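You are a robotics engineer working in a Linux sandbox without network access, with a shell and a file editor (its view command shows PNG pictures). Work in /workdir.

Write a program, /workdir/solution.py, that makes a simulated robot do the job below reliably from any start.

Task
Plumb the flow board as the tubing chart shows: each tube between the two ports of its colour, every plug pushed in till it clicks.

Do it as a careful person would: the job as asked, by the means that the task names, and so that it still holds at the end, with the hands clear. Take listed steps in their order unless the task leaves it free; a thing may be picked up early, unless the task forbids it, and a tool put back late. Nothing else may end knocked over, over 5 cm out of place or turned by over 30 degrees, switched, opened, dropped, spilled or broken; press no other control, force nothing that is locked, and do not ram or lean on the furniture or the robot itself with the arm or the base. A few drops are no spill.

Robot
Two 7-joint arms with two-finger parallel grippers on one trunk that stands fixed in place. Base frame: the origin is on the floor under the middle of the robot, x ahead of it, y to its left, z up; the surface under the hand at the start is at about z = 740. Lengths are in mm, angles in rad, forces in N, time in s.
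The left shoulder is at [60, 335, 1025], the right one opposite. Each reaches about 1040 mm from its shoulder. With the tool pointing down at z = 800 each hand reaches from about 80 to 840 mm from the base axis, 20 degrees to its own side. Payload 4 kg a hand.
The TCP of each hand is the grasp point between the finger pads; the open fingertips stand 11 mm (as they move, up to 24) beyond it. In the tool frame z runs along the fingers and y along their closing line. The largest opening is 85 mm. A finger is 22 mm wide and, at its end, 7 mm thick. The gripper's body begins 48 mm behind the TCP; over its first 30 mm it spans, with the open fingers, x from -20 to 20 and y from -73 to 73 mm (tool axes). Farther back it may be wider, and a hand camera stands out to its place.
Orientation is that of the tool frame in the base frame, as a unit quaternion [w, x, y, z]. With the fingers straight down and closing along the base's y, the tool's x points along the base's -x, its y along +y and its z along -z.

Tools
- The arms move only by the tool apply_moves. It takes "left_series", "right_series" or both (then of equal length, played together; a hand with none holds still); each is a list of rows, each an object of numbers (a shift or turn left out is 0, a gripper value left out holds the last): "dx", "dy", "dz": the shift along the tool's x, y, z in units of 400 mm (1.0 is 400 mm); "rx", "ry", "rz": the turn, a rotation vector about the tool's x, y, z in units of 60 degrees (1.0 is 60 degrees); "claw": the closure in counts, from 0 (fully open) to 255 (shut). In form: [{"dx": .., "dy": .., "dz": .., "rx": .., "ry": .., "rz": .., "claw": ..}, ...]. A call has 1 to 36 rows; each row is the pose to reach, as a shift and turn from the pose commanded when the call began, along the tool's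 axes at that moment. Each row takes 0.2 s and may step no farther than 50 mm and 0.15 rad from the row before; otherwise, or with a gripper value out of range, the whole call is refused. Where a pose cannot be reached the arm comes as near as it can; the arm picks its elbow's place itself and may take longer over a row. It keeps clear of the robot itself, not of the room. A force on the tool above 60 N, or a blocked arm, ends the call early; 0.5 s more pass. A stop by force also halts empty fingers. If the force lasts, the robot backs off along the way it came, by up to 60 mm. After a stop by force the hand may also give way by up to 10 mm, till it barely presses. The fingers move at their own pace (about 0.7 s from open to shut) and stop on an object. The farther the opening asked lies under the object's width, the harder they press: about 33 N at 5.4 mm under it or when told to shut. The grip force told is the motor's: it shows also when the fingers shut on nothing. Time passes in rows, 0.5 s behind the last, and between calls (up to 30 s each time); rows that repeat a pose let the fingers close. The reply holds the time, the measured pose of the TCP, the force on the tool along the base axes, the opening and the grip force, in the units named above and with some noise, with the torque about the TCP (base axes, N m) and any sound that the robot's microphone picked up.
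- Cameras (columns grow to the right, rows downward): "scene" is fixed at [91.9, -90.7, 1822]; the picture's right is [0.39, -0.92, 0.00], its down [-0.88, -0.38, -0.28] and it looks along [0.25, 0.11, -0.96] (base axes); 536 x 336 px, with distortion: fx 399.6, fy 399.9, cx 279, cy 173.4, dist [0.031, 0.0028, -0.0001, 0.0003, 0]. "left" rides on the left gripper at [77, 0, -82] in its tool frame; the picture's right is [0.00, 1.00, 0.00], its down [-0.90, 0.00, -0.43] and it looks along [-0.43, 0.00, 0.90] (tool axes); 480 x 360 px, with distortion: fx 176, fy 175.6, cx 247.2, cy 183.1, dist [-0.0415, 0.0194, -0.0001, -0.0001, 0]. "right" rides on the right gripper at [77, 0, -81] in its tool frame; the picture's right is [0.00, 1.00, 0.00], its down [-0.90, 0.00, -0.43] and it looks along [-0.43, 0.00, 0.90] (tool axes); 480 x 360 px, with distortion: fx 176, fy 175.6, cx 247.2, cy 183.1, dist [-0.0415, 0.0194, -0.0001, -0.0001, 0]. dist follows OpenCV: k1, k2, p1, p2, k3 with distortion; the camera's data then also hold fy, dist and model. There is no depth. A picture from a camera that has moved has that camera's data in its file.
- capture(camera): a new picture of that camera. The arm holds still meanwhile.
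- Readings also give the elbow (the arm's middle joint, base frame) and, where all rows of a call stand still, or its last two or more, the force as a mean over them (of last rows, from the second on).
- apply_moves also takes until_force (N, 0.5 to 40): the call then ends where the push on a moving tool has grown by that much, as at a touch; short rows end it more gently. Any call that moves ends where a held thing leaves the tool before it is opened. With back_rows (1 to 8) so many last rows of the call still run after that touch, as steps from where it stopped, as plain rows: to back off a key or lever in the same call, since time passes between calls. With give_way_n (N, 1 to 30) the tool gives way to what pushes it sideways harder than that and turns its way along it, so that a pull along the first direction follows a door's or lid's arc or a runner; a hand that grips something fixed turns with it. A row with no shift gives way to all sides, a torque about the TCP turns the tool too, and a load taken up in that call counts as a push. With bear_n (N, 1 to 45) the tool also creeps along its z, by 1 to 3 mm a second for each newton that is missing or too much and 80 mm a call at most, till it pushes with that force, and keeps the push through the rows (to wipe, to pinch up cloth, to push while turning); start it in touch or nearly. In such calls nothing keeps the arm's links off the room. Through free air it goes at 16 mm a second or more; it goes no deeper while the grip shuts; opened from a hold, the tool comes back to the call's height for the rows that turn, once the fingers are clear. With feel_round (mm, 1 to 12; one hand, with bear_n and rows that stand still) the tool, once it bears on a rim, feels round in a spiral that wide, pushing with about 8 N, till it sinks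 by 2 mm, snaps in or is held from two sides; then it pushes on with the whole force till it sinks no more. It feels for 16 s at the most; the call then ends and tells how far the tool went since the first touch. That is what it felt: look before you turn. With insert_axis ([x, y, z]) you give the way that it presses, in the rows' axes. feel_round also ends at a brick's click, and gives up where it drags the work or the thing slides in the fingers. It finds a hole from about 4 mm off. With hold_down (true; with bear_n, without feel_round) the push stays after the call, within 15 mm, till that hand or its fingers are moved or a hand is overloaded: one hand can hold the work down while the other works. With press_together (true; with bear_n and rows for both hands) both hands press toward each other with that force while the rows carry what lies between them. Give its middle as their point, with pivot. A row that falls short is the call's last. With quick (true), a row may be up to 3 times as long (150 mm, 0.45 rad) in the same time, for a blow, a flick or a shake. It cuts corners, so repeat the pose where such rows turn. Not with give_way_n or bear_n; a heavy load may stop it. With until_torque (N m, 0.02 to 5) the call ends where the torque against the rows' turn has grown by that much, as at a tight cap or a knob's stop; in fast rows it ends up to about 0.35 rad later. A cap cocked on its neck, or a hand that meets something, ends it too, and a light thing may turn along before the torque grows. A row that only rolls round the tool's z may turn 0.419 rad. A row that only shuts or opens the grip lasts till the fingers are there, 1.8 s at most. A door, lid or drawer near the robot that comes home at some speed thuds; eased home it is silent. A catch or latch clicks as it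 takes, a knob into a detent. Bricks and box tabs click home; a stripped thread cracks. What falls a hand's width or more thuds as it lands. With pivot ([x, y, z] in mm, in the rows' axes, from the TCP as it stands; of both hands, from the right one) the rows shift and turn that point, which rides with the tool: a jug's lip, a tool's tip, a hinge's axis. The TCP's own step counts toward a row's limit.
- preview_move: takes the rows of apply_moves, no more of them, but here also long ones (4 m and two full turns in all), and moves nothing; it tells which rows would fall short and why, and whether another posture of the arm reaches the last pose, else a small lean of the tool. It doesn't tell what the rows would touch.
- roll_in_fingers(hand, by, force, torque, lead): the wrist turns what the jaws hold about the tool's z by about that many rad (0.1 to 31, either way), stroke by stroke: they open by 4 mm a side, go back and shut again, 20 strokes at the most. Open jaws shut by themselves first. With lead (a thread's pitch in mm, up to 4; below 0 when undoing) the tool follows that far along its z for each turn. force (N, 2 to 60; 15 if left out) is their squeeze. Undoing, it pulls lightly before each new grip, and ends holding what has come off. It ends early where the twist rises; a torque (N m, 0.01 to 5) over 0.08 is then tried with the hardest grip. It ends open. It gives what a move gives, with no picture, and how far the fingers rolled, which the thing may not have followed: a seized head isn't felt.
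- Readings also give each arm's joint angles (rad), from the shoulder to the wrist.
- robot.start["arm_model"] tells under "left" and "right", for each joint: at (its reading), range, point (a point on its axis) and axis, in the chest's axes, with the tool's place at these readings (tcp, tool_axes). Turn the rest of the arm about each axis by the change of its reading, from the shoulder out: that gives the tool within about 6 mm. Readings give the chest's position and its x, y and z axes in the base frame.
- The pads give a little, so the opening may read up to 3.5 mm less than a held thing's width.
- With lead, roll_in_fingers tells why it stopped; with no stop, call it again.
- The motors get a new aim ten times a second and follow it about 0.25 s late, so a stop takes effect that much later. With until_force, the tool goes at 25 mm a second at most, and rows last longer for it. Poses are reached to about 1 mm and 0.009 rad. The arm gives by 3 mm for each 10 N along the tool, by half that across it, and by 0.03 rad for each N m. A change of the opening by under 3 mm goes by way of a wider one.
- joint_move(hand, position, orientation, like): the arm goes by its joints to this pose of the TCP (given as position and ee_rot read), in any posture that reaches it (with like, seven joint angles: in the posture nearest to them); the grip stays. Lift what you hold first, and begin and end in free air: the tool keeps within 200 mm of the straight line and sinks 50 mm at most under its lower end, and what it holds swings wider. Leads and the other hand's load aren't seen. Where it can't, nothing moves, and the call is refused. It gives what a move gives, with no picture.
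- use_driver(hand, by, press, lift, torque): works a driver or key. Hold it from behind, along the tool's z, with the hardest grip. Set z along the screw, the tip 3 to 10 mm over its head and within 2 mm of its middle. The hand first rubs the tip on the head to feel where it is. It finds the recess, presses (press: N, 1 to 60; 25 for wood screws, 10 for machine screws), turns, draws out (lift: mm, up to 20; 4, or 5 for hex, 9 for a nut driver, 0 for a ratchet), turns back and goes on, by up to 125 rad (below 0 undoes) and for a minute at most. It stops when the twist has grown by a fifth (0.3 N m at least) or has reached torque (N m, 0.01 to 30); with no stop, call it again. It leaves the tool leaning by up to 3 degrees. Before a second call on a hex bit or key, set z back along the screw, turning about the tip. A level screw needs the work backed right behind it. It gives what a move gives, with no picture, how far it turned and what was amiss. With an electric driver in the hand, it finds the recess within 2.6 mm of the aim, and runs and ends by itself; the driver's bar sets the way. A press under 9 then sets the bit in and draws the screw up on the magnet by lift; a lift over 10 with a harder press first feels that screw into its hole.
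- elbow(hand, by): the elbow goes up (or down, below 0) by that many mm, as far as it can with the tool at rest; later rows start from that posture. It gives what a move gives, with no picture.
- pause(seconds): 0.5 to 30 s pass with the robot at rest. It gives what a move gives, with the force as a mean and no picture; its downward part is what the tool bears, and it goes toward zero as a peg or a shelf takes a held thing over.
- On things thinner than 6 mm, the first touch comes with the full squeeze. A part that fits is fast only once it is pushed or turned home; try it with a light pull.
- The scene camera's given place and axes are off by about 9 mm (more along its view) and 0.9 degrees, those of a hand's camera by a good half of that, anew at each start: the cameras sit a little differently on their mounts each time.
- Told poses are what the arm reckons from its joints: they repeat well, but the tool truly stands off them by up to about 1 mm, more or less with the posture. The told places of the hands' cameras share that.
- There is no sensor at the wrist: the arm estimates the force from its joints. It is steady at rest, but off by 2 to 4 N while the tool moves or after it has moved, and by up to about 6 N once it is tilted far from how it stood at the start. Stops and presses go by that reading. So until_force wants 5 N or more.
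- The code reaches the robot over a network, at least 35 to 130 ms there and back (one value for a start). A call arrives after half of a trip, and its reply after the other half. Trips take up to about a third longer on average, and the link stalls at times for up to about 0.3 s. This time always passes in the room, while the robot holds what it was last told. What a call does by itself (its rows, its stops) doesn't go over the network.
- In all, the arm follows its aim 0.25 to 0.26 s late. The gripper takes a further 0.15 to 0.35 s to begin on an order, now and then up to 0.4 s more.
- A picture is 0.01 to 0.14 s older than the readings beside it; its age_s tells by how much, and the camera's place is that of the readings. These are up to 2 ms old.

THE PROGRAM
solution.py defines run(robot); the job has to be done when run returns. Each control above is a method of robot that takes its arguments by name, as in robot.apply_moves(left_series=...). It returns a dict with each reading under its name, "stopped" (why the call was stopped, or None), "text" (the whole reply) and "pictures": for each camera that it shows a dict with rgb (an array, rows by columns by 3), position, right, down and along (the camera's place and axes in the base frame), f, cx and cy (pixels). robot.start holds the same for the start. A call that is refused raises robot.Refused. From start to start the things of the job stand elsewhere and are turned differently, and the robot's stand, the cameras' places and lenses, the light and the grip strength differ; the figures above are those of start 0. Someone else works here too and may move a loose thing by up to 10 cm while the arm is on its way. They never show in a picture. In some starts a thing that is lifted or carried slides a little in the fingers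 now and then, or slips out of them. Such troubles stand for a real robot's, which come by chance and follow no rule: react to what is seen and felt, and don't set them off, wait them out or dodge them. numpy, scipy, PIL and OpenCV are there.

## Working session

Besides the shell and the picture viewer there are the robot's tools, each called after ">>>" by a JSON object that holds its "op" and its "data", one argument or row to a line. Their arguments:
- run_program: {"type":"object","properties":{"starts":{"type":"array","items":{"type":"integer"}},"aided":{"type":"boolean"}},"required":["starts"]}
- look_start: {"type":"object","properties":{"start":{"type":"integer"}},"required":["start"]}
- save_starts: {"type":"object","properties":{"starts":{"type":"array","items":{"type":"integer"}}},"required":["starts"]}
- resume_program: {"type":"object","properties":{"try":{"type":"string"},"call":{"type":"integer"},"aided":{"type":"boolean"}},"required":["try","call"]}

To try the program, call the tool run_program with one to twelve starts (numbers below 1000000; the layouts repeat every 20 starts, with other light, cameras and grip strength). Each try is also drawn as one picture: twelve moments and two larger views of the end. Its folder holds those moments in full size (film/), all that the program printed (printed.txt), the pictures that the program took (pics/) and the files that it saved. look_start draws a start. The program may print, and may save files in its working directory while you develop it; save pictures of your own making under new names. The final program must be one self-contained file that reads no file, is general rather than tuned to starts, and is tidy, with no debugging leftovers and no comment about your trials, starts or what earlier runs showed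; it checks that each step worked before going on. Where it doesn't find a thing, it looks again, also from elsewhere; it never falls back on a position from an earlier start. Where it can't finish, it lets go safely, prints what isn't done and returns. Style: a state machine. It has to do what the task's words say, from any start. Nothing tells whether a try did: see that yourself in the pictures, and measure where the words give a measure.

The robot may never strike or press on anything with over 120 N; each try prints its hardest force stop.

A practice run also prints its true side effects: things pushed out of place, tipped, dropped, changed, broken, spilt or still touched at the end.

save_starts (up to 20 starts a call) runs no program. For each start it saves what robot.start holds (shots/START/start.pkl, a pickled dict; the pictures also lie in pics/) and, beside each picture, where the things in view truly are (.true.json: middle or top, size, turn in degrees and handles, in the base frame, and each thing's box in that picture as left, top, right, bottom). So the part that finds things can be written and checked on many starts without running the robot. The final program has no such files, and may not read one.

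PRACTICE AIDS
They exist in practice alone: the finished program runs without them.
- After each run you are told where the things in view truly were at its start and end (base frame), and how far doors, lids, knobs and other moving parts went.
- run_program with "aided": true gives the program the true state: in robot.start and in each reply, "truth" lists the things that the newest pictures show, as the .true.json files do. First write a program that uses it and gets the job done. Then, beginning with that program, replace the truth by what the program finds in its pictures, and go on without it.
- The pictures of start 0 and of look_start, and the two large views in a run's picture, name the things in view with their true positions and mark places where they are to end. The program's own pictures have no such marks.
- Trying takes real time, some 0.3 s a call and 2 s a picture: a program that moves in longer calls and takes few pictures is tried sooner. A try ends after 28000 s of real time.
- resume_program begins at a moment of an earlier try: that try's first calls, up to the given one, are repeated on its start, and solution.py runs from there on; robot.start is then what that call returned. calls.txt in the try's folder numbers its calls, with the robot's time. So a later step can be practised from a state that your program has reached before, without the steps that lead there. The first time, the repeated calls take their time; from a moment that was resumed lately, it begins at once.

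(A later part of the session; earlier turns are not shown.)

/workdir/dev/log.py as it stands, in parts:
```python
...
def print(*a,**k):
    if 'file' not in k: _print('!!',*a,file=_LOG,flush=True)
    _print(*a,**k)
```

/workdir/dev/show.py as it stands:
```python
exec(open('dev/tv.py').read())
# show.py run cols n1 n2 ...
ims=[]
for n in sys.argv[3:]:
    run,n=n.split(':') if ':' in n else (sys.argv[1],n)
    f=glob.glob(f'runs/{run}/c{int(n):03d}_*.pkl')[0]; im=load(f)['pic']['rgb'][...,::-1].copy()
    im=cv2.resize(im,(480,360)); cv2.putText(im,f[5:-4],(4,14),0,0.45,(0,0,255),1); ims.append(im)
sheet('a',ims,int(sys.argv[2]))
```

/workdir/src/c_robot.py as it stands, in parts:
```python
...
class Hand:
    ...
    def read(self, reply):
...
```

```bash
cd /workdir; grep -H "snag" runs/044*/log.txt | cut -c1-150; cat lg.sh sec.sh; grep -n "^==\|^!!\|snap\|pop\|limit\|thud" runs/044_start146/log.txt | sed -E 's/ q\[[^]]*\]//g; s/; the commanded.*//' | cut -c1-190 | awk -F: '$1>330' | head -110
```

```text
#!/bin/bash
# lg.sh runno pattern width
for r in /workdir/runs/$1_*; do echo "--- $r $(grep -E '^[0-9]+ t' $r/log.txt | tail -1 | cut -d' ' -f1-3)"; grep -E "$2" $r/log.txt | sed -e 's/array(//g; s/np.float64(//g; s/np.float32(//g; s/Plug(middle=//g; s/  */ /g; s/\(\.[0-9][0-9]\)[0-9]*/\1/g' | cut -c1-${3:-200}; done
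#!/bin/bash
# sec.sh run pattern nlines [width] [skip]
grep -m1 -A$3 -E "$2" /workdir/runs/$1/log.txt | sed -e 's/array(//g; s/np.float64(//g; s/np.float32(//g; s/Plug(middle=//g; s/  */ /g; s/\(\.[0-9][0-9]\)[0-9]*/\1/g; s/ r[0-9]* moves |//' | grep -vE "${5:-choices|stirred|pause|176.0}" | cut -c1-${4:-200}
361:== CATCH yellow after call 219
379:== PLUG_IN yellow after call 231
395:241 t436.6 r574 moves | R [392.5, 5.4, 812.3] h-70 r0 l42 F[0, -3, 13] w13.7 g41  ['heard: snap']
402:== PLUG_IN yellow after call 245
417:254 t458.2 r606 moves | L [392.0, 78.1, 814.2] h70 r0 l40 F[-2, 2, 12] w14.0 g42  ['heard: snap']
424:== CHOOSE_TUBE yellow after call 258
425:== PICK_UP red after call 258
453:== CATCH red after call 273
489:== PLUG_IN red after call 297
525:!! plug_in (red): the plug didn't click in the port 'injector 1'
526:== RECOVER red after call 317
527:== PLUG_IN red after call 317
565:!! plug_in (red): the plug didn't click in the port 'injector 1'
566:== RECOVER red after call 338
567:== SWAP red after call 338
572:== CATCH red after call 342
590:== PLUG_IN red after call 354
614:369 t662.4 r1013 moves | R [345.4, 65.0, 816.5] h-70 r0 l28 F[-1, 0, 4] w14.0 g41 {'bear_n': 12, 'feel_round': 5} ['the right tool went since the first touch: [-0.2, -0.2, -5.8]', 'heard
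623:== PLUG_IN red after call 374
652:!! plug_in (red): the plug didn't click in the port 'pump'
653:== RECOVER red after call 390
658:== PLUG_IN red after call 394
688:!! plug_in (red): the plug didn't click in the port 'pump'
689:== RECOVER red after call 411
692:== UNPLUG red after call 413
701:421 t768.5 r1271 moves | R [344.0, 62.7, 832.5] h-69 r-0 l40 F[0, -3, 2] w13.3 g41  ['heard: pop']
702:422 t772.1 r1283 moves | L [346.0, 240.5, 1032.5] h70 r-0 l40 F[-2, 0, -3] w13.7 g40 | R [344.0, 63.0, 963.1] h-70 r-0 l40 F[1, -1, 4] w1.6 g41  ['heard: pop, thud']
703:!! unplug (red): the plug slipped from the right hand
704:== RECOVER red after call 422
705:== SWAP red after call 422
710:== CATCH red after call 426
728:== SWAP red after call 438
733:== CATCH red after call 442
760:== PLUG_IN red after call 460
777:471 t853.6 r1435 moves | R [345.5, 64.3, 815.1] h-70 r0 l33 F[-1, -2, 13] w13.7 g41  ['heard: snap']
784:== PLUG_IN red after call 475
800:485 t878.9 r1485 moves | L [412.8, 140.2, 814.6] h70 r0 l39 F[-3, 3, 13] w13.7 g41  ['heard: snap']
807:== CHOOSE_TUBE red after call 489
808:== CHECK red after call 489
823:!! check: no plug is to be seen in injector 3
824:== CHOOSE_TUBE red after call 502
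825:== UNPLUG yellow after call 502
837:512 t914.4 r1529 moves | L [392.0, 78.1, 815.4] h70 r-1 l40 F[-1, 1, 4] w13.7 g32  ['stops so far: 1, the hardest at 60 N', 'stopped in row 1 (left hand): the force on the tool passed it
838:513 t916.2 r1535 moves | L [392.5, 77.5, 833.3] h70 r-0 l40 F[-1, -1, -3] w13.7 g41  ['heard: pop', 'stops so far: 1, the hardest at 60 N']
839:514 t919.7 r1546 moves | L [392.9, 78.2, 963.4] h70 r-0 l40 F[0, 0, -2] w2.0 g41  ['heard: snap, pop, thud', 'stops so far: 1, the hardest at 60 N']
840:!! unplug (yellow): the plug slipped from the left hand
841:== RECOVER yellow after call 514
844:== CATCH yellow after call 516
845:517 t925.0 r1557 moves | L [404.6, 91.0, 1235.3] h90 r-0 l13 F[0, 0, -2] w1.6 g41  ['heard: pop', 'stops so far: 1, the hardest at 60 N']
870:!! catch (yellow): the hanging plug isn't to be seen
871:== RECOVER yellow after call 535
876:== CATCH yellow after call 539
902:!! catch (yellow): the hanging plug isn't to be seen
903:== RECOVER yellow after call 558
908:== PUT_DOWN yellow after call 562
915:== CHOOSE_TUBE yellow after call 568
916:== CHECK yellow after call 568
931:!! check: no plug is to be seen in injector 1, pump
932:== CHOOSE_TUBE yellow after call 581
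933:== PICK_UP yellow after call 581
1064:657 t1163.6 r1892 moves | R [339.1, 61.5, 1131.4] h-82 r-0 l-0 F[-1, 0, 2] w13.7 g41  ['heard: pop', 'stops so far: 1, the hardest at 60 N']
1067:== CATCH yellow after call 658
1101:== SWAP yellow after call 682
1106:== CATCH yellow after call 686
1124:== PLUG_IN yellow after call 698
1141:709 t1245.4 r2043 moves | R [389.4, 13.4, 814.2] h-70 r0 l40 F[1, -1, 14] w14.0 g40  ['heard: snap', 'stops so far: 1, the hardest at 60 N']
1148:== PLUG_IN yellow after call 713
1166:724 t1271.4 r2097 moves | L [391.3, 76.6, 816.6] h70 r-0 l31 F[-5, 5, 28] w13.7 g41  ['heard: snap', 'stops so far: 1, the hardest at 60 N']
1173:== CHOOSE_TUBE yellow after call 728
1174:== PICK_UP red after call 728
1201:== CATCH red after call 743
1228:!! catch (red): the hanging plug isn't to be seen
1229:== RECOVER red after call 763
1234:== CATCH red after call 767
1260:!! catch (red): the hanging plug isn't to be seen
1261:== RECOVER red after call 786
1266:== PUT_DOWN red after call 790
1273:== CHOOSE_TUBE red after call 796
1274:== PICK_UP red after call 796
1302:== CATCH red after call 811
1321:== SWAP red after call 824
1326:== CATCH red after call 828
1345:== PLUG_IN red after call 841
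1362:852 t1518.5 r2443 moves | R [344.7, 66.7, 815.8] h-70 r0 l23 F[2, 0, 12] w14.0 g41  ['heard: snap', 'stops so far: 1, the hardest at 60 N']
1369:== PLUG_IN red after call 856
1385:866 t1543.6 r2482 moves | L [413.4, 141.0, 813.2] h70 r-0 l41 F[-2, -1, 10] w13.7 g41  ['heard: snap', 'stops so far: 1, the hardest at 60 N']
1392:== CHOOSE_TUBE red after call 870
1393:== CHECK red after call 870
1399:== FINISH red after call 874
1404:!! All tubes are plumbed as the chart shows.
```

```bash
cd /workdir; f() { sed -n "$2" runs/$1/log.txt | sed -E 's/ q\[[^]]*\]//g; s/; the commanded.*//; s/array\(//g; s/np.float(64|32)\(//g; s/Plug\(middle=//g; s/ +/ /g; s/(\.[0-9][0-9])[0-9]*/\1/g; s/ r[0-9]+ moves \|//' | grep -v "pause\|176.0" | cut -c1-200; }; f 044_start146 '484,565p'; echo; f 044_start146 '623,688p'
```

```text
295 t533.8 L [402.5, -33.2, 987.2] h85 r1 l42 F[0, 1, -1] w26.4 g0 
296 t535.2 L [402.5, -33.2, 987.2] h85 r1 l42 F[0, 1, -1] w14.0 g41 
 # held [ 3.68, -0. , 19.87]), axis=[0.64, 0. , 0.77]), score=0.0) True
297 t535.2 r697 capture c297_left
== PLUG_IN red after call 297
298 t540.3 L [358.4, 176.8, 1015.0] h74 r0 l40 F[-2, -1, -1] w14.0 g41 | R [360.6, 17.8, 1039.5] h-75 r0 l36 F[0, -2, 4] w13.7 g40 
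299 t544.6 L [345.8, 241.2, 897.0] h70 r-0 l39 F[-2, 0, 0] w14.0 g40 | R [347.8, 52.9, 847.6] h-70 r-0 l42 F[0, 0, 4] w13.7 g41 
300 t544.6 r713 capture c300_right
 # rings {'injector 1': [-0.57, 0.41, 0. ])}
301 t546.5 R [348.7, 53.6, 825.4] h-70 r0 l42 F[1, -1, 4] w13.7 g41 {'until_force': 12} 
302 t547.4 R [349.1, 54.7, 825.4] h-70 r-0 l42 F[1, -2, 4] w13.7 g41 {'until_force': 12} 
 # above [0.39 0.98 2.9 ]
303 t548.4 R [349.2, 54.3, 822.1] h-70 r-0 l42 F[0, -2, 4] w13.7 g41 
 # press [ 0.37 0.56 -0.39] 0.20
304 t549.4 R [349.1, 54.8, 820.0] h-70 r-0 l42 F[1, -1, 6] w13.7 g41 
 # press [ 0.31 1.13 -2.46] 1.60
305 t550.3 R [349.1, 54.7, 817.4] h-70 r-0 l42 F[1, -3, 10] w13.7 g41 
 # press [ 0.25 1.07 -5.03] 2.5
306 t551.3 R [349.3, 54.6, 816.1] h-70 r-0 l42 F[1, -4, 14] w13.7 g41 
 # press [ 0.49 1.04 -6.31] 4.70
307 t552.2 R [349.3, 54.6, 813.3] h-70 r0 l42 F[0, -4, 16] w13.7 g41 
 # press [ 0.47 1.14 -9.06] 5.39
308 t553.2 R [349.3, 54.5, 812.8] h-70 r0 l43 F[-2, -6, 22] w13.7 g41 
 # press [ 0.51 1.11 -9.53] 8.39
 # pushed [ 0.51 1.11 -9.53] 0
309 t554.0 R [349.1, 54.7, 813.0] h-70 r0 l42 F[2, 0, 8] w13.7 g41 
310 t554.0 r746 capture c310_right
311 t554.8 R [348.4, 52.8, 824.2] h-70 r-0 l42 F[0, 0, 2] w13.7 g41 
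312 t572.4 R [350.0, 56.1, 812.3] h-68 r-1 l44 F[-7, -1, 10] w13.7 g41 {'bear_n': 12, 'feel_round': 5} ['the right tool went since the first touch: [1.0, 2.7, -5.8]']
 # felt [-0.35 2.83 -9.67]
313 t573.3 R [350.1, 55.9, 812.2] h-68 r-1 l44 F[-8, -2, 16] w13.7 g41 
 # press [-0.22 2.8 -9.69] 3.40
314 t574.3 R [350.0, 56.1, 811.7] h-68 r-1 l44 F[-9, -4, 22] w13.7 g41 
 # press [ -0.34 3.12 -10.13] 6.40
315 t575.2 R [350.0, 55.9, 811.3] h-67 r-1 l44 F[-10, -5, 28] w13.7 g41 
 # press [ -0.39 3.03 -10.47] 9.5
 # pushed [ -0.39 3.03 -10.47] 0
316 t576.0 R [349.9, 56.2, 811.5] h-68 r-1 l44 F[-8, -3, 13] w13.7 g41 
317 t577.6 R [356.0, 54.9, 847.9] h-68 r-0 l43 F[0, -2, 3] w13.7 g40 
!! plug_in (red): the plug didn't click in the port 'injector 1'
== RECOVER red after call 317
== PLUG_IN red after call 317
318 t579.3 L [345.6, 240.1, 898.5] h70 r-0 l39 F[-1, 1, -2] w13.7 g40 | R [349.0, 53.2, 847.0] h-70 r0 l42 F[1, -1, 3] w13.7 g41 
319 t579.3 r829 capture c319_right
 # rings {'injector 1': [-0.24, -0.26, 0. ])}
320 t583.9 R [347.9, 53.4, 830.6] h-70 r-0 l42 F[-1, -1, 4] w13.7 g41 {'until_force': 12} 
321 t585.1 R [348.6, 53.9, 825.0] h-70 r-0 l42 F[0, -2, 3] w13.7 g41 {'until_force': 12} 
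322 t586.0 R [349.1, 53.0, 826.1] h-70 r0 l42 F[0, -2, 4] w13.7 g40 {'until_force': 12} 
 # above [ 0.43 -0.37 3.76]
323 t587.0 R [349.3, 53.1, 822.1] h-70 r0 l42 F[-1, -2, 4] w13.7 g40 
 # press [ 0.58 -0.33 -0.26] -0.5
324 t588.0 R [349.4, 53.4, 819.4] h-70 r0 l43 F[1, -1, 4] w13.7 g41 
 # press [ 0.7 0.14 -2.88] 0.29
325 t588.9 R [349.5, 53.6, 816.9] h-70 r0 l43 F[0, -2, 8] w13.7 g41 
 # press [ 0.8 0.34 -5.38] 1.29
326 t589.9 R [349.6, 53.5, 815.1] h-70 r0 l43 F[-1, -4, 13] w13.7 g41 
 # press [ 0.82 0.29 -7.15] 3.0
327 t590.8 R [349.6, 53.4, 813.3] h-70 r0 l43 F[-1, -4, 16] w13.7 g41 
 # press [ 0.81 0.29 -8.9 ] 4.69
328 t591.8 R [349.6, 53.3, 812.9] h-70 r0 l43 F[-2, -6, 21] w13.7 g40 
 # press [ 0.86 0.25 -9.28] 7.79
329 t592.8 R [349.7, 53.2, 812.2] h-69 r1 l43 F[-3, -8, 29] w13.7 g41 
 # press [ 0.97 0.33 -9.89] 10.60
 # pushed [ 0.97 0.33 -9.89] 0
330 t593.5 R [349.6, 53.5, 812.5] h-70 r0 l43 F[0, -1, 10] w13.7 g40 
331 t593.5 r865 capture c331_right
332 t594.3 R [348.1, 52.6, 822.7] h-70 r-0 l42 F[0, -1, 3] w13.7 g41 
333 t603.6 R [349.8, 54.5, 813.3] h-71 r-1 l42 F[-1, -2, 3] w13.7 g40 {'bear_n': 12, 'feel_round': 9} ['the right tool went since the first touch: [0.1, 1.2, -3.4]', 'stopped in row 4 (right hand): it
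 # felt [ 0.86 0.81 -9.15]
334 t604.6 R [349.9, 54.5, 813.2] h-71 r-1 l42 F[-3, -4, 10] w13.7 g41 
 # press [ 0.82 0.89 -9.18] 3.40
335 t605.6 R [350.0, 54.3, 813.1] h-71 r-1 l43 F[-4, -7, 18] w13.7 g41 
 # press [ 0.87 0.91 -9.17] 6.80
336 t606.5 R [349.7, 54.4, 812.8] h-71 r-1 l43 F[-4, -7, 23] w13.7 g41 
 # press [ 0.66 1.15 -9.42] 10.0
 # pushed [ 0.66 1.15 -9.42] 0
337 t607.3 R [349.6, 54.7, 813.1] h-71 r-1 l42 F[-2, -2, 6] w13.7 g41 
338 t608.8 R [350.1, 55.0, 851.7] h-71 r-1 l42 F[0, -1, 3] w13.7 g40 
!! plug_in (red): the plug didn't click in the port 'injector 1'

== PLUG_IN red after call 374
375 t678.1 L [412.9, 140.7, 848.7] h70 r0 l40 F[-2, 0, -1] w13.7 g41 
376 t678.1 r1041 capture c376_left
 # rings {'pump': [-0.24, 0.17, 0. ])}
377 t680.0 L [413.3, 140.9, 825.9] h70 r0 l40 F[-1, 0, -1] w13.7 g41 {'until_force': 12} 
378 t680.9 L [413.3, 140.9, 826.8] h70 r-0 l40 F[0, -1, -2] w13.7 g40 {'until_force': 12} 
 # above [0.15 0.03 3.35]
379 t681.9 L [413.4, 140.8, 823.3] h70 r-0 l40 F[-1, 0, 0] w13.7 g33 
 # press [ 0.25 -0.07 -0.15] 0.0
380 t682.8 L [413.3, 140.9, 823.1] h70 r-0 l40 F[-2, 1, 6] w13.7 g41 
 # press [ 0.19 -0.03 -0.34] 3.30
381 t683.8 L [413.5, 140.8, 823.0] h70 r-0 l40 F[-2, 1, 14] w13.7 g41 
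 # press [ 0.39 -0.14 -0.43] 6.70
 # pushed [ 0.39 -0.14 -0.43] 0
382 t684.6 L [413.4, 140.6, 823.2] h70 r-0 l40 F[-1, 1, 2] w13.7 g41 
383 t684.6 r1056 capture c383_left
384 t685.4 L [412.8, 141.1, 825.6] h70 r0 l39 F[-1, -1, -1] w13.7 g40 
385 t702.5 L [410.7, 136.4, 818.7] h71 r-0 l40 F[-1, -1, 8] w13.7 g40 {'bear_n': 12, 'feel_round': 5} ['the left tool went since the first touch: [-2.1, -4.9, -4.5]']
 # felt [-2.1 -4.46 -4.78]
386 t703.5 L [410.9, 136.4, 818.5] h71 r-0 l40 F[-2, 0, 16] w13.7 g40 
 # press [-1.98 -4.52 -4.96] 3.29
387 t704.5 L [411.1, 136.8, 818.2] h71 r-0 l40 F[-3, 1, 23] w13.7 g41 
 # press [-1.74 -4.17 -5.25] 6.5
388 t705.4 L [411.2, 137.1, 817.0] h71 r-1 l40 F[-3, 2, 28] w13.7 g40 
 # press [-1.53 -3.89 -6.45] 8.79
 # pushed [-1.53 -3.89 -6.45] 0
389 t706.2 L [411.2, 136.9, 817.0] h71 r-0 l39 F[-1, 0, 12] w13.7 g41 
390 t707.8 L [410.2, 137.0, 852.9] h71 r-0 l39 F[-2, 1, -3] w13.7 g41 
!! plug_in (red): the plug didn't click in the port 'pump'
== RECOVER red after call 390
391 t708.5 R [361.1, -20.3, 983.2] h-70 r0 l28 F[1, -1, 2] w30.4 g0 
392 t709.7 R [368.0, -38.0, 1018.8] h-70 r0 l28 F[1, 0, 2] w30.4 g0 
393 t716.2 R [378.0, -105.0, 1150.8] h-70 r0 l28 F[0, -1, 2] w30.4 g0 {'until_force': 6} 
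394 t719.3 R [430.7, -290.3, 1069.4] h0 r-0 l0 F[0, 0, 2] w30.4 g0 
== PLUG_IN red after call 394
395 t721.0 L [413.7, 141.1, 848.3] h70 r-0 l40 F[-2, -1, 0] w13.7 g41 
396 t721.0 r1142 capture c396_left
 # rings {'pump': [-0.33, -0.06, 0. ])}
397 t725.6 L [412.8, 140.7, 831.1] h70 r0 l40 F[-2, -1, -2] w13.7 g41 {'until_force': 12} 
398 t726.5 L [412.9, 140.7, 826.8] h70 r-0 l39 F[-2, 1, 0] w13.7 g41 {'until_force': 12} 
399 t727.5 L [412.9, 140.8, 826.8] h70 r-0 l40 F[-1, 0, 0] w13.7 g41 {'until_force': 12} 
 # above [-0.22 0.16 3.29]
400 t728.5 L [413.0, 140.6, 823.0] h70 r0 l40 F[-1, 1, -1] w13.7 g40 
 # press [-0.17 -0.16 -0.47] -0.29
401 t729.4 L [413.1, 140.6, 821.3] h70 r0 l40 F[-3, 1, 4] w13.7 g41 
 # press [-0.13 -0.21 -2.16] 1.5
402 t730.4 L [413.2, 140.6, 821.2] h70 r-0 l40 F[-3, 2, 12] w13.7 g41 
 # press [ 0.02 -0.26 -2.25] 4.90
 # pushed [ 0.02 -0.26 -2.25] 0
403 t731.1 L [413.3, 140.5, 821.3] h70 r0 l40 F[-3, 1, 3] w13.7 g41 
404 t731.1 r1165 capture c404_left
405 t732.0 L [413.4, 140.5, 825.6] h70 r0 l40 F[-1, 0, -2] w13.7 g40 
406 t746.7 L [410.5, 137.8, 817.7] h70 r-2 l41 F[0, 0, 0] w13.7 g41 {'bear_n': 12, 'feel_round': 9} ['the left tool went since the first touch: [-2.9, -2.8, -3.3]', 'stopped in row 4 (left hand): it s
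 # felt [-1.86 -4.09 -5.54]
407 t747.7 L [410.6, 138.0, 817.8] h70 r-2 l41 F[-1, 1, 8] w13.7 g41 
 # press [-1.73 -4.05 -5.4 ] 3.59
408 t748.7 L [410.7, 137.9, 817.4] h70 r-2 l41 F[-3, 1, 14] w13.7 g41 
 # press [-1.59 -4.24 -5.77] 6.69
409 t749.6 L [411.0, 138.4, 816.6] h70 r-2 l41 F[-4, 2, 21] w13.7 g41 
 # press [-1.31 -3.84 -6.55] 9.39
 # pushed [-1.31 -3.84 -6.55] 0
410 t750.4 L [410.9, 138.2, 816.7] h70 r-2 l41 F[0, 0, 3] w13.7 g41 
411 t751.9 L [410.5, 138.2, 855.4] h70 r-2 l41 F[-1, -1, -2] w13.7 g41 
!! plug_in (red): the plug didn't click in the port 'pump'
```

```bash
cd /workdir; python dev/show.py 044_start146 3 300 310 319 376 383 404; grep -B32 -m1 "^!!" runs/044_start141/log.txt | grep "capture\|# " | cut -c1-100
```

```text
   # above [-0.73 -0.03  3.22]
   # press [-0.43 -0.22 -0.08] 0.20000000000004547
   # press [ 0.07 -0.22 -2.48] 1.2999999999999545
   # press [-0.03 -0.63 -4.48] 2.7999999999999545
   # press [ 0.25 -0.13 -5.84] 4.899999999999977
   # press [-0.09  0.4  -7.13] 7.0
   # press [-0.12  0.62 -8.27] 9.299999999999955
   # pushed [-0.12  0.62 -8.27] 0
311 t556.9 r726 capture c311_right
   # 176.0
   # felt [ -0.82   3.07 -10.06]
   # press [ -0.91   3.62 -10.38] 3.099999999999909
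   # press [ -1.15   4.32 -10.78] 6.099999999999909
   # press [ -1.67   5.34 -12.83] 7.5
   # press [ -1.68   5.57 -13.28] 10.5
   # pushed [ -1.68   5.57 -13.28] 0
```

View /workdir/v/a.png

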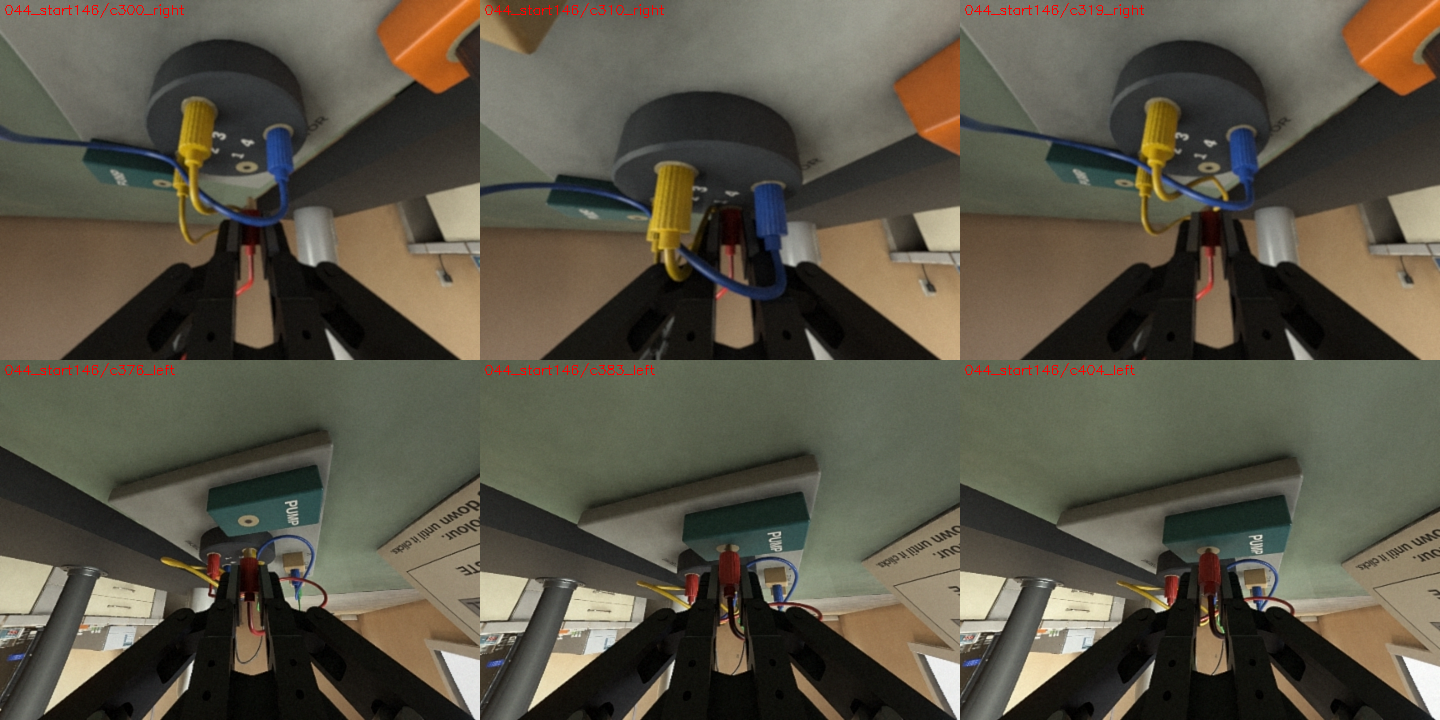

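```bash
cd /workdir; cat dev/base.py; cat dev/inhand.py; echo ----; cat dev/evheld.py; sed -n 230,350p src/b_vision.py
```

```text
import time, pickle
import numpy as np, cv2
from scipy.spatial.transform import Rotation as Rot
UP=np.array([0,0,1.]); 
def unit(v): v=np.asarray(v,float); return v/np.linalg.norm(v)
def hdir(deg): a=np.radians(deg); return np.array([np.cos(a),np.sin(a),0.])
def frame(x,z): 
    z=unit(z); x=unit(x-z*(x@z)); return np.column_stack([x,np.cross(z,x),z])
def tilted(az,th):
    "tool x toward azimuth az; z tilted by th toward it"
    a=hdir(az); t=np.radians(th); return frame(np.sin(t)*UP+np.cos(t)*a,-np.cos(t)*UP+np.sin(t)*a)
class Bot:
    def __init__(s,robot):
        global LOG; LOG=open('log.txt','w')
        s.r=robot; s.last=robot.start; s.n=0; s.log=[]; s.t0=time.time(); s.cmd={h:s.pose(h) for h in('left','right')}
    def pose(s,h):
        q=s.last[h+'_ee_rot']; return np.array(s.last[h+'_position'],float),Rot.from_quat([q[1],q[2],q[3],q[0]]).as_matrix()
    def take(s,rep,tag=''):
        s.last={**s.last,**rep}
        return rep
    def show(s,h,tag=''):
        l=s.last; print(file=LOG,flush=True,*(tag,'t',l['time'],'rt %.0f'%(time.time()-s.t0),h,l[h+'_position'],'F',l[h+'_force'],'w',l[h+'_width'],'g',l[h+'_grasp_force'],'q',l[h+'_joint angles'],'stop',l['stopped'],[x for x in l['text'].split('\n') if not x.startswith(('left_','right_','chest','time'))]))
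    def move(s,goals,claw={},step=40,turn=0.12,hold=0,**kw):
        d={}; n=1
        for h,(p,R) in goals.items():
            p0,R0=s.cmd[h]
            if R is None: R=R0
            s.cmd[h]=(np.asarray(p,float),R)
            d[h]=(R0.T@(np.asarray(p,float)-p0),Rot.from_matrix(R0.T@R).as_rotvec())
            n=max(n,int(np.ceil(max(np.linalg.norm(d[h][0])/step,np.linalg.norm(d[h][1])/turn))))
        n=min(n,36-hold)
        args={}
        for h,(t,r) in d.items():
            rows=[]
            for i in list(range(1,n+1))+[n]*hold:
                row=dict(zip(('dx','dy','dz','rx','ry','rz'),map(float,np.r_[t*i/n/400,r*i/n/(np.pi/3)])))
                if h in claw: row['claw']=claw[h]
                rows.append(row)
            args[h+'_series']=rows
        rep=s.take(s.r.apply_moves(**args,**kw))
        if rep['stopped'] or 'bear_n' in kw:
            for h in goals: s.cmd[h]=s.pose(h)
        for h in goals: s.show(h,'move err %.1f'%np.linalg.norm(s.pose(h)[0]-goals[h][0]))
        return rep
    def go(s,h,p,R=None,claw=None,**kw): return s.move({h:(np.asarray(p,float),R)},{} if claw is None else {h:claw},**kw)
    def grip(s,h,c):
        rep=s.take(s.r.apply_moves(**{h+'_series':[{'claw':c}]})); s.show(h,'grip %d'%c); return rep
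    def cap(s,c,name=None):
        rep=s.r.capture(camera=c); s.take(rep); pic=rep['pictures'][c]
        name=name or 'c%02d_%s'%(s.n,c); s.n+=1
        pickle.dump(dict(pic=pic,state={k:v for k,v in s.last.items() if k!='pictures'}),open(name+'.pkl','wb'))
        print('cap',name,s.last['time'],'rt %.0f'%(time.time()-s.t0),file=LOG,flush=True)
        return pic
exec(open('dev/tv.py').read())
for run in sorted(glob.glob(f'runs/{sys.argv[1]}_*')):
    for f in sorted(glob.glob(run+'/c*.pkl')):
        d=pickle.load(open(f,'rb'))
        if not d.get('plug'): continue
        col=d['colour']; P,A,w=hand(d['state'],'left' if 'left' in f else 'right'); m,a=d['plug']
        T=[t for t in d['state']['truth'] if t['name']==col+' tube plug']
        if not T: continue
        t=min(T,key=lambda t:np.linalg.norm(t['centre']-P))
        print(f[14:-4],d['step'][:4],col[:3],w,'m',m[::2].round(1),'sl%.0f'%np.degrees(np.arctan2(a[0],a[2])),'err',((t['centre']-P)@A-m).round(1),'tilt',t['tilt'],'%.0f'%np.degrees(np.arccos(abs((A@a)[2]))))
----
exec(open('dev/tv.py').read())
from multiprocessing import Pool
def one(f):
    d=pickle.load(open(f,'rb'))
    if 'scene' in f or d['step']!='PLUG_IN' or not d['plug']: return None
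    v=pview(f); P,A,w=v.hand; held=Plug(*d['plug'])
    plug=Plug(P+A@held.middle,A@held.axis); b=v.board
    if plug.tip[2]<800: return
    name=min(PORTS,key=lambda n:np.linalg.norm(port_place(b,n)-plug.tip))
    log=open(f.rsplit('/',1)[0]+'/log.txt').read(); rest=log[log.index(f.rsplit('/',1)[1][:-4]):]
    ok=int(re.search(r'# pushed .*\] (\d)',rest).group(1))
    v.free[:]=1
    # tip end along the image's middle line
    side=A[:,1]; s=np.arange(10,32,0.2)
    def prof(off): return v.sample(v.rgb,plug.middle+s[:,None]*plug.axis+off*side)
    inner=np.mean([prof(o) for o in(-1.5,0,1.5)],axis=0); outer=np.mean([prof(o) for o in(-4,4)],axis=0)
    return f,name,ok,crop(v,[plug],sc=5,r=30)
cv2.setNumThreads(1)
R=[r for r in Pool(2).map(one,[f for no in sys.argv[1:] for f in sorted(glob.glob(f'runs/{no}_*/c*.pkl')) if 'start71' not in f]) if r]
print(len(R),Counter((r[1],r[2]) for r in R if not r[2]))
bad=[r for r in R if not r[2]]; good=[r for r in R if r[2]][::40]
ims=[]
for r in bad+good:
    im=r[3].copy(); cv2.putText(im,r[0][14:-4],(2,12),0,0.4,(0,0,255) if not r[2] else (0,255,0)); cv2.putText(im,r[1],(2,26),0,0.4,(0,255,255)); ims.append(im)
sheet('a',ims[:36],9)
    return routes if all(len(names) == 2 for names in routes.values()) else None


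# ---------------------------------------------------------------- plugs

def outline_points(camera, middles, axes, marks):
    """Points on the outlines of plugs as a camera sees them.

    A mark is (along the axis, sideways, bulge of an end face, shift along the axis's image).
    """
    ray = unit(middles - camera.position)
    side = unit(np.cross(axes, ray))
    forward = np.cross(ray, side)
    along, sideways, bulge, shift = (marks[:, k, None] for k in range(4))
    centres = middles[:, None] + along * axes[:, None]
    slant = ((centres - camera.position) * axes[:, None]).sum(axis=2, keepdims=True)
    rim = np.cross(axes, side)[:, None] * np.sign(slant)
    return centres + sideways * side[:, None] + bulge * rim + shift * forward[:, None]


# How far the middle and the axis of a plug may be from a guess.
LYING, FREE = (2, 2, 0.2, 0.15, 0.15, 0.004), (2.5, 2.5, 2.5, 0.12, 0.12, 0.12)
SHIFTED = (5, 5, 2, 0.008, 0.008, 0.008)
PLUG_ZONES = {
    "body": np.vstack([lattice([-11, -5, 1, 7], [-5, 0, 5], [0], [0]),
                       lattice([BODY[0]], [-3, 3], [-6], [2]), lattice([BODY[1]], [-4.5, 4.5], [5], [-2])]),
    "left": lattice([-11, -5, 1, 7], [-9.5], [0], [0]),
    "right": lattice([-11, -5, 1, 7], [9.5], [0], [0]),
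    "front": lattice([BODY[1]], [-6, 6], [4], [3]),
    "back": lattice([BODY[0]], [-6.5, 6.5], [-3], [-3.5]),
    "neck": lattice([-16, -19, -24], [0], [0], [0]),
    "tip": lattice([15, 18], [0], [0], [0]),
}


def plug_scores(view, colour, middles, axes):
    """How well plugs at these places explain the view: 1 at best, near 0 for nothing there."""
    marks = np.vstack(list(PLUG_ZONES.values()))
    seen = view.shows(colour, outline_points(view, middles, axes, marks))
    ends = np.cumsum([len(zone) for zone in PLUG_ZONES.values()])[:-1]
    body, left, right, front, back, neck, tip = (z.mean(axis=1) for z in np.split(seen, ends, axis=1))
    around = np.array([z[:, 0] + 0.4 * (1 - z[:, 2]) for z in (left, right, front, back)])
    ground = 0.6 * around.mean(axis=0) + 0.4 * around.max(axis=0)
    right_way = neck[:, 0] - tip[:, 0]
    ends_match = 0.15 * (np.minimum(right_way, 5 * right_way + 0.5) + tip[:, 1] * (1 - tip[:, 0]) * body[:, 0])
    return 0.7 * (body[:, 0] - ground) + ends_match


def edge_marks():
    """Marks on a plug's outline, and the same marks 1 mm farther out."""
    sides = [(s, BODY[2]) for s in np.arange(-12.0, 9, 2)] + [(s, TIP[2]) for s in (14, 15.5, 17, 18)]
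    sides += [(s, NECK[2]) for s in (-18.5, -17)] + [(s, TUBE_RADIUS) for s in (-23, -25)]
    marks = [((s, sign * r, 0, 0), (0, sign, 0, 0)) for s, r in sides for sign in (-1, 1)]
    for s, radius, offsets in ((BODY[0], BODY[2], (5.2,)), (BODY[1], BODY[2], (4, 5.2)),
                               (TIP[1], TIP[2] - 0.5, (0.6,))):
        for offset, sign in itertools.product(offsets, (-1, 1)):
            bulge = np.sign(s) * np.sqrt(radius ** 2 - offset ** 2)
            marks.append(((s, sign * offset, bulge, 0), (0, 0, 0, np.sign(s))))
    inner, outward = np.array(marks).transpose(1, 0, 2)
    return inner, inner + outward


def find_edges(view, plug, reach):
    """Pixels on the edges next to a plug's outline, their normals and their weights."""
    inner, outer = (view.project(outline_points(view, plug.middle[None], plug.axis[None], marks)[0])
                    for marks in edge_marks())
    normals = unit(outer - inner)
    steps = np.arange(-4, 4.01, 0.125)
    lines = inner[:, None] + steps[:, None] * normals[:, None]
    light = np.abs(view.read(view.rgb ** GAMMA, lines, cv2.INTER_CUBIC))
    grain = 3.0 * (light.mean(axis=(1, 2))[:, None] + 1) ** 0.7
    light += 1.2 * (light - light.mean(axis=2, keepdims=True))  # colour counts more than shade
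    slope = np.linalg.norm(light[:, 12:] - light[:, :-12], axis=2) / grain
    steps = steps[6:-6]
    crests = slope * (slope == maximum_filter(slope, size=(1, 7)))
    best = (crests * np.exp(-0.5 * (steps / reach) ** 2)).argmax(axis=1)
    weights = ramp(slope[np.arange(len(best)), best], 0.3, 2.0) * (np.abs(steps[best]) < steps[-1])
    weights *= view.read(view.free, lines).min(axis=1)
    return inner + steps[best, None] * normals, normals, weights


def sharpen_plug(views, plug, leeway):
    """Fit a plug's outline to the edges in the views; its score is the share of edges that fit."""
    marks, _ = edge_marks()
    start = fit = np.append(plug.middle, plug.axis)

    def misses(x):
        outlines = (v.project(outline_points(v, x[None, :3], unit(x[None, 3:]), marks)[0]) for v in views)
        return np.concatenate([((outline - pixels) * normals).sum(axis=1)
                               for outline, (pixels, normals, _) in zip(outlines, edges)])

    for reach in (2.0, 1.3, 1.0):
        edges = [find_edges(view, Plug(fit[:3], unit(fit[3:])), reach) for view in views]
        weights = np.concatenate([edge[2] for edge in edges])
        fit = least_squares(lambda x: np.append(misses(x) * weights, 0.2 * (x - start) / leeway),
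                            fit, loss="cauchy", f_scale=0.4 * reach).x
    return Plug(fit[:3], unit(fit[3:]), np.mean((np.abs(misses(fit)) < 0.8) & (weights > 0.2)))


def fit_plug(views, colour, guess, leeway, usual_axis=None):
    """The plug near a guess that fits the views' colours and edges best.

    `leeway` tells how far its middle and its axis may be from the guess. As glare can hide
    the colour of one side, the edges are also tried all round with the `usual_axis`.
    """
    def score(x):
        size = np.linalg.norm(x[:, 3:], axis=1)
        scores = [plug_scores(view, colour, x[:, :3], unit(x[:, 3:])) for view in views]
        return np.mean(scores, axis=0) - 0.1 * (size - 1) ** 2

    best, by_colour = climb(score, np.append(guess.middle, guess.axis), leeway)
    starts = [Plug(best[:3], unit(best[3:])), Plug(best[:3], guess.axis), guess]
    if usual_axis is not None:
        starts += [Plug(best[:3] + shift, usual_axis) for shift in lattice([-3, 0, 3], [-3, 0, 3], [0])]
    plug = max((sharpen_plug(views, start, leeway) for start in starts), key=lambda plug: plug.score)
    by_colour = min(by_colour, score(np.append(plug.middle, plug.axis)[None])[0] + 0.2)
    return Plug(plug.middle, plug.axis, np.sqrt(max(by_colour, 0)) * plug.score ** 2)


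def distinct(plugs):
    """The plugs, best first, without those that lie on a better one."""
```

```bash
cd /workdir; python dev/inhand.py 044 | grep -E "^146/c(29|3[0-9]|40)|^141/c(29|3[0-4])" | grep -v "CATC.*CATC" | cut -c1-130; cat > dev/pushes.py <<'E'
import re,sys,glob,collections
tot=collections.Counter(); bad=[]
for no in sys.argv[1:]:
  for f in sorted(glob.glob(f'runs/{no}_*/log.txt')):
    for sec in open(f).read().split('\n== ')[1:]:
        if not sec.startswith('PLUG_IN') or '# pushed' not in sec: continue
        col=sec.split()[1]; call=sec.split()[4]
        pre=sec[:sec.index('# pushed')]; h=re.findall(r'\| ([LR]) \[',pre)[-1]
        ps=re.findall(r'# pushed \[(.*)\] (\d)',sec); tot[col,h]+=1
        if ps[0][1]=='0': bad.append((col,h,f[5:-8],call,[(round(float(p.split()[2]),1),k) for p,k in ps]))
print(dict(tot))
for b in sorted(bad): print(*b)
E
python dev/pushes.py 031 035 044
```

```text
141/c298_left CATC red 13.6 m [ 4.3 20.5] sl40 err [ 0.1 -0.2  0.7] tilt 3 6
141/c301_right PLUG red 13.6 m [-1.4 24.7] sl42 err [-1.5  0.1  2.5] tilt 1 0
141/c311_right PLUG red 13.6 m [-1.4 24.7] sl42 err [-1.6 -0.2  1.3] tilt 6 0
141/c321_right PLUG red 13.6 m [-1.4 24.7] sl42 err [-2.2  0.3 -3.5] tilt 10 0
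141/c331_right PLUG red 13.6 m [-1.4 24.7] sl42 err [-2.  -0.  -3.8] tilt 10 0
146/c297_left CATC red 14.0 m [ 3.7 19.9] sl40 err [0.5 0.8 0.9] tilt 4 3
146/c300_right PLUG red 13.7 m [-2.  25.3] sl42 err [-0.4  0.5 -0.6] tilt 4 0
146/c310_right PLUG red 13.7 m [-2.  25.3] sl42 err [-0.9 -0.2 -1.1] tilt 3 0
146/c319_right PLUG red 13.7 m [-2.  25.3] sl42 err [-1.7 -0.4 -1.5] tilt 1 0
146/c331_right PLUG red 13.7 m [-2.  25.3] sl42 err [-2.   0.2 -2. ] tilt 1 1
146/c354_right CATC red 14.0 m [ 4.  20.8] sl28 err [-0.   0.7  1.1] tilt 40 40
146/c357_right PLUG red 14.0 m [ 4.  20.8] sl28 err [0.4 0.2 0.7] tilt 1 0
146/c367_right PLUG red 14.0 m [ 4.  20.8] sl28 err [0.5 0.1 0.9] tilt 0 0
146/c376_left PLUG red 13.7 m [ 3.7 19.9] sl40 err [0.5 0.6 1. ] tilt 1 0
146/c383_left PLUG red 13.7 m [ 3.7 19.9] sl40 err [ 9.1 -0.  -6.8] tilt 14 0
146/c396_left PLUG red 13.7 m [ 3.7 19.9] sl40 err [ 8.8 -0.4 -7.7] tilt 25 0
146/c404_left PLUG red 13.7 m [ 3.7 19.9] sl40 err [ 8.7  0.2 -7.6] tilt 25 0
{('black', 'R'): 38, ('black', 'L'): 40, ('green', 'R'): 38, ('green', 'L'): 38, ('blue', 'R'): 36, ('blue', 'L'): 36, ('yellow', 'R'): 39, ('yellow', 'L'): 37, ('red', 'R'): 46, ('red', 'L'): 39}
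black L 031_start62 77 [(-1.0, '0'), (-11.8, '1')]
black L 031_start76 74 [(-4.6, '0'), (-10.5, '0')]
black L 031_start76 95 [(-5.4, '0'), (-10.7, '0')]
black L 035_start134 78 [(0.7, '0'), (-9.1, '1')]
black L 035_start136 78 [(-4.5, '0'), (-6.0, '0')]
black L 035_start136 99 [(-5.9, '0'), (-10.5, '0')]
blue R 031_start63 174 [(-0.4, '0'), (-10.3, '1')]
blue R 031_start72 203 [(-0.8, '0'), (-10.4, '1')]
blue R 035_start131 170 [(-0.6, '0'), (-10.1, '1')]
blue R 035_start132 207 [(-0.8, '0'), (-9.3, '1')]
blue R 035_start138 175 [(-0.7, '0'), (-10.7, '1')]
blue R 044_start140 178 [(0.8, '0'), (-9.4, '1')]
blue R 044_start142 173 [(-0.3, '0'), (-10.4, '1')]
green L 031_start70 131 [(-6.6, '0'), (-9.3, '1')]
green L 031_start71 137 [(-0.2, '0'), (-12.5, '0')]
green L 031_start71 162 [(-13.0, '0'), (-13.0, '0')]
green L 035_start130 129 [(-0.9, '0'), (-10.3, '1')]
green L 035_start137 135 [(-0.9, '0'), (-1.3, '0')]
green L 044_start147 133 [(-1.7, '0'), (-11.2, '1')]
green R 031_start62 181 [(-12.9, '0'), (-12.9, '0')]
green R 031_start63 117 [(0.4, '0'), (-9.2, '1')]
green R 031_start77 121 [(0.1, '0'), (-9.5, '1')]
green R 044_start140 120 [(-0.1, '0'), (-9.8, '1')]
red L 031_start63 317 [(0.3, '0'), (-8.6, '1')]
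red L 031_start79 313 [(-0.6, '0'), (-10.4, '1')]
red L 044_start142 306 [(-0.8, '0'), (-10.2, '1')]
red L 044_start146 374 [(-0.4, '0'), (-6.5, '0')]
red L 044_start146 394 [(-2.2, '0'), (-6.5, '0')]
red R 031_start63 282 [(-8.0, '0'), (-9.7, '0')]
red R 031_start71 419 [(-1.4, '0'), (-9.7, '1')]
red R 031_start72 355 [(-7.8, '0'), (-9.8, '1')]
red R 031_start77 340 [(-0.4, '0'), (-9.9, '1')]
red R 031_start78 324 [(-7.8, '0'), (-7.8, '0')]
red R 035_start115 294 [(-8.6, '0'), (-9.8, '0')]
red R 035_start115 314 [(-9.6, '0'), (-9.8, '0')]
red R 035_start115 351 [(-0.3, '0'), (-8.8, '1')]
red R 035_start130 298 [(1.2, '0'), (-8.6, '1')]
red R 035_start138 287 [(-1.3, '0'), (-11.1, '1')]
red R 044_start140 314 [(-0.5, '0'), (-9.5, '1')]
red R 044_start141 298 [(-8.3, '0'), (-13.3, '0')]
red R 044_start141 319 [(-5.6, '0'), (-13.1, '0')]
red R 044_start146 297 [(-9.5, '0'), (-10.5, '0')]
red R 044_start146 317 [(-9.9, '0'), (-9.4, '0')]
red R 044_start146 354 [(-6.0, '0'), (-8.8, '1')]
yellow L 031_start70 261 [(-1.0, '0'), (-10.4, '1')]
yellow L 031_start78 265 [(-0.9, '0'), (-10.4, '1')]
yellow L 035_start136 327 [(-1.7, '0'), (-10.7, '1')]
yellow L 044_start142 244 [(-0.2, '0'), (-9.6, '1')]
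yellow L 044_start145 290 [(-0.9, '0'), (-10.9, '1')]
yellow L 044_start150 266 [(1.1, '0'), (-8.7, '1')]
yellow L 044_start200 243 [(-0.7, '0'), (-10.3, '1')]
yellow R 031_start71 363 [(0.3, '0'), (-9.7, '1')]
yellow R 031_start75 265 [(0.8, '0'), (-8.8, '1')]
yellow R 031_start77 230 [(1.0, '0'), (-4.0, '0')]
yellow R 031_start77 246 [(-4.5, '0'), (-11.8, '0')]
yellow R 031_start77 282 [(-1.2, '0'), (-11.0, '1')]
yellow R 031_start79 240 [(0.2, '0'), (-9.6, '1')]
yellow R 035_start115 235 [(1.0, '0'), (-7.7, '1')]
yellow R 035_start131 232 [(-1.0, '0'), (-12.4, '1')]
yellow R 044_start143 232 [(0.7, '0'), (-8.9, '1')]
yellow R 044_start148 244 [(-7.5, '0'), (-7.9, '1')]
```

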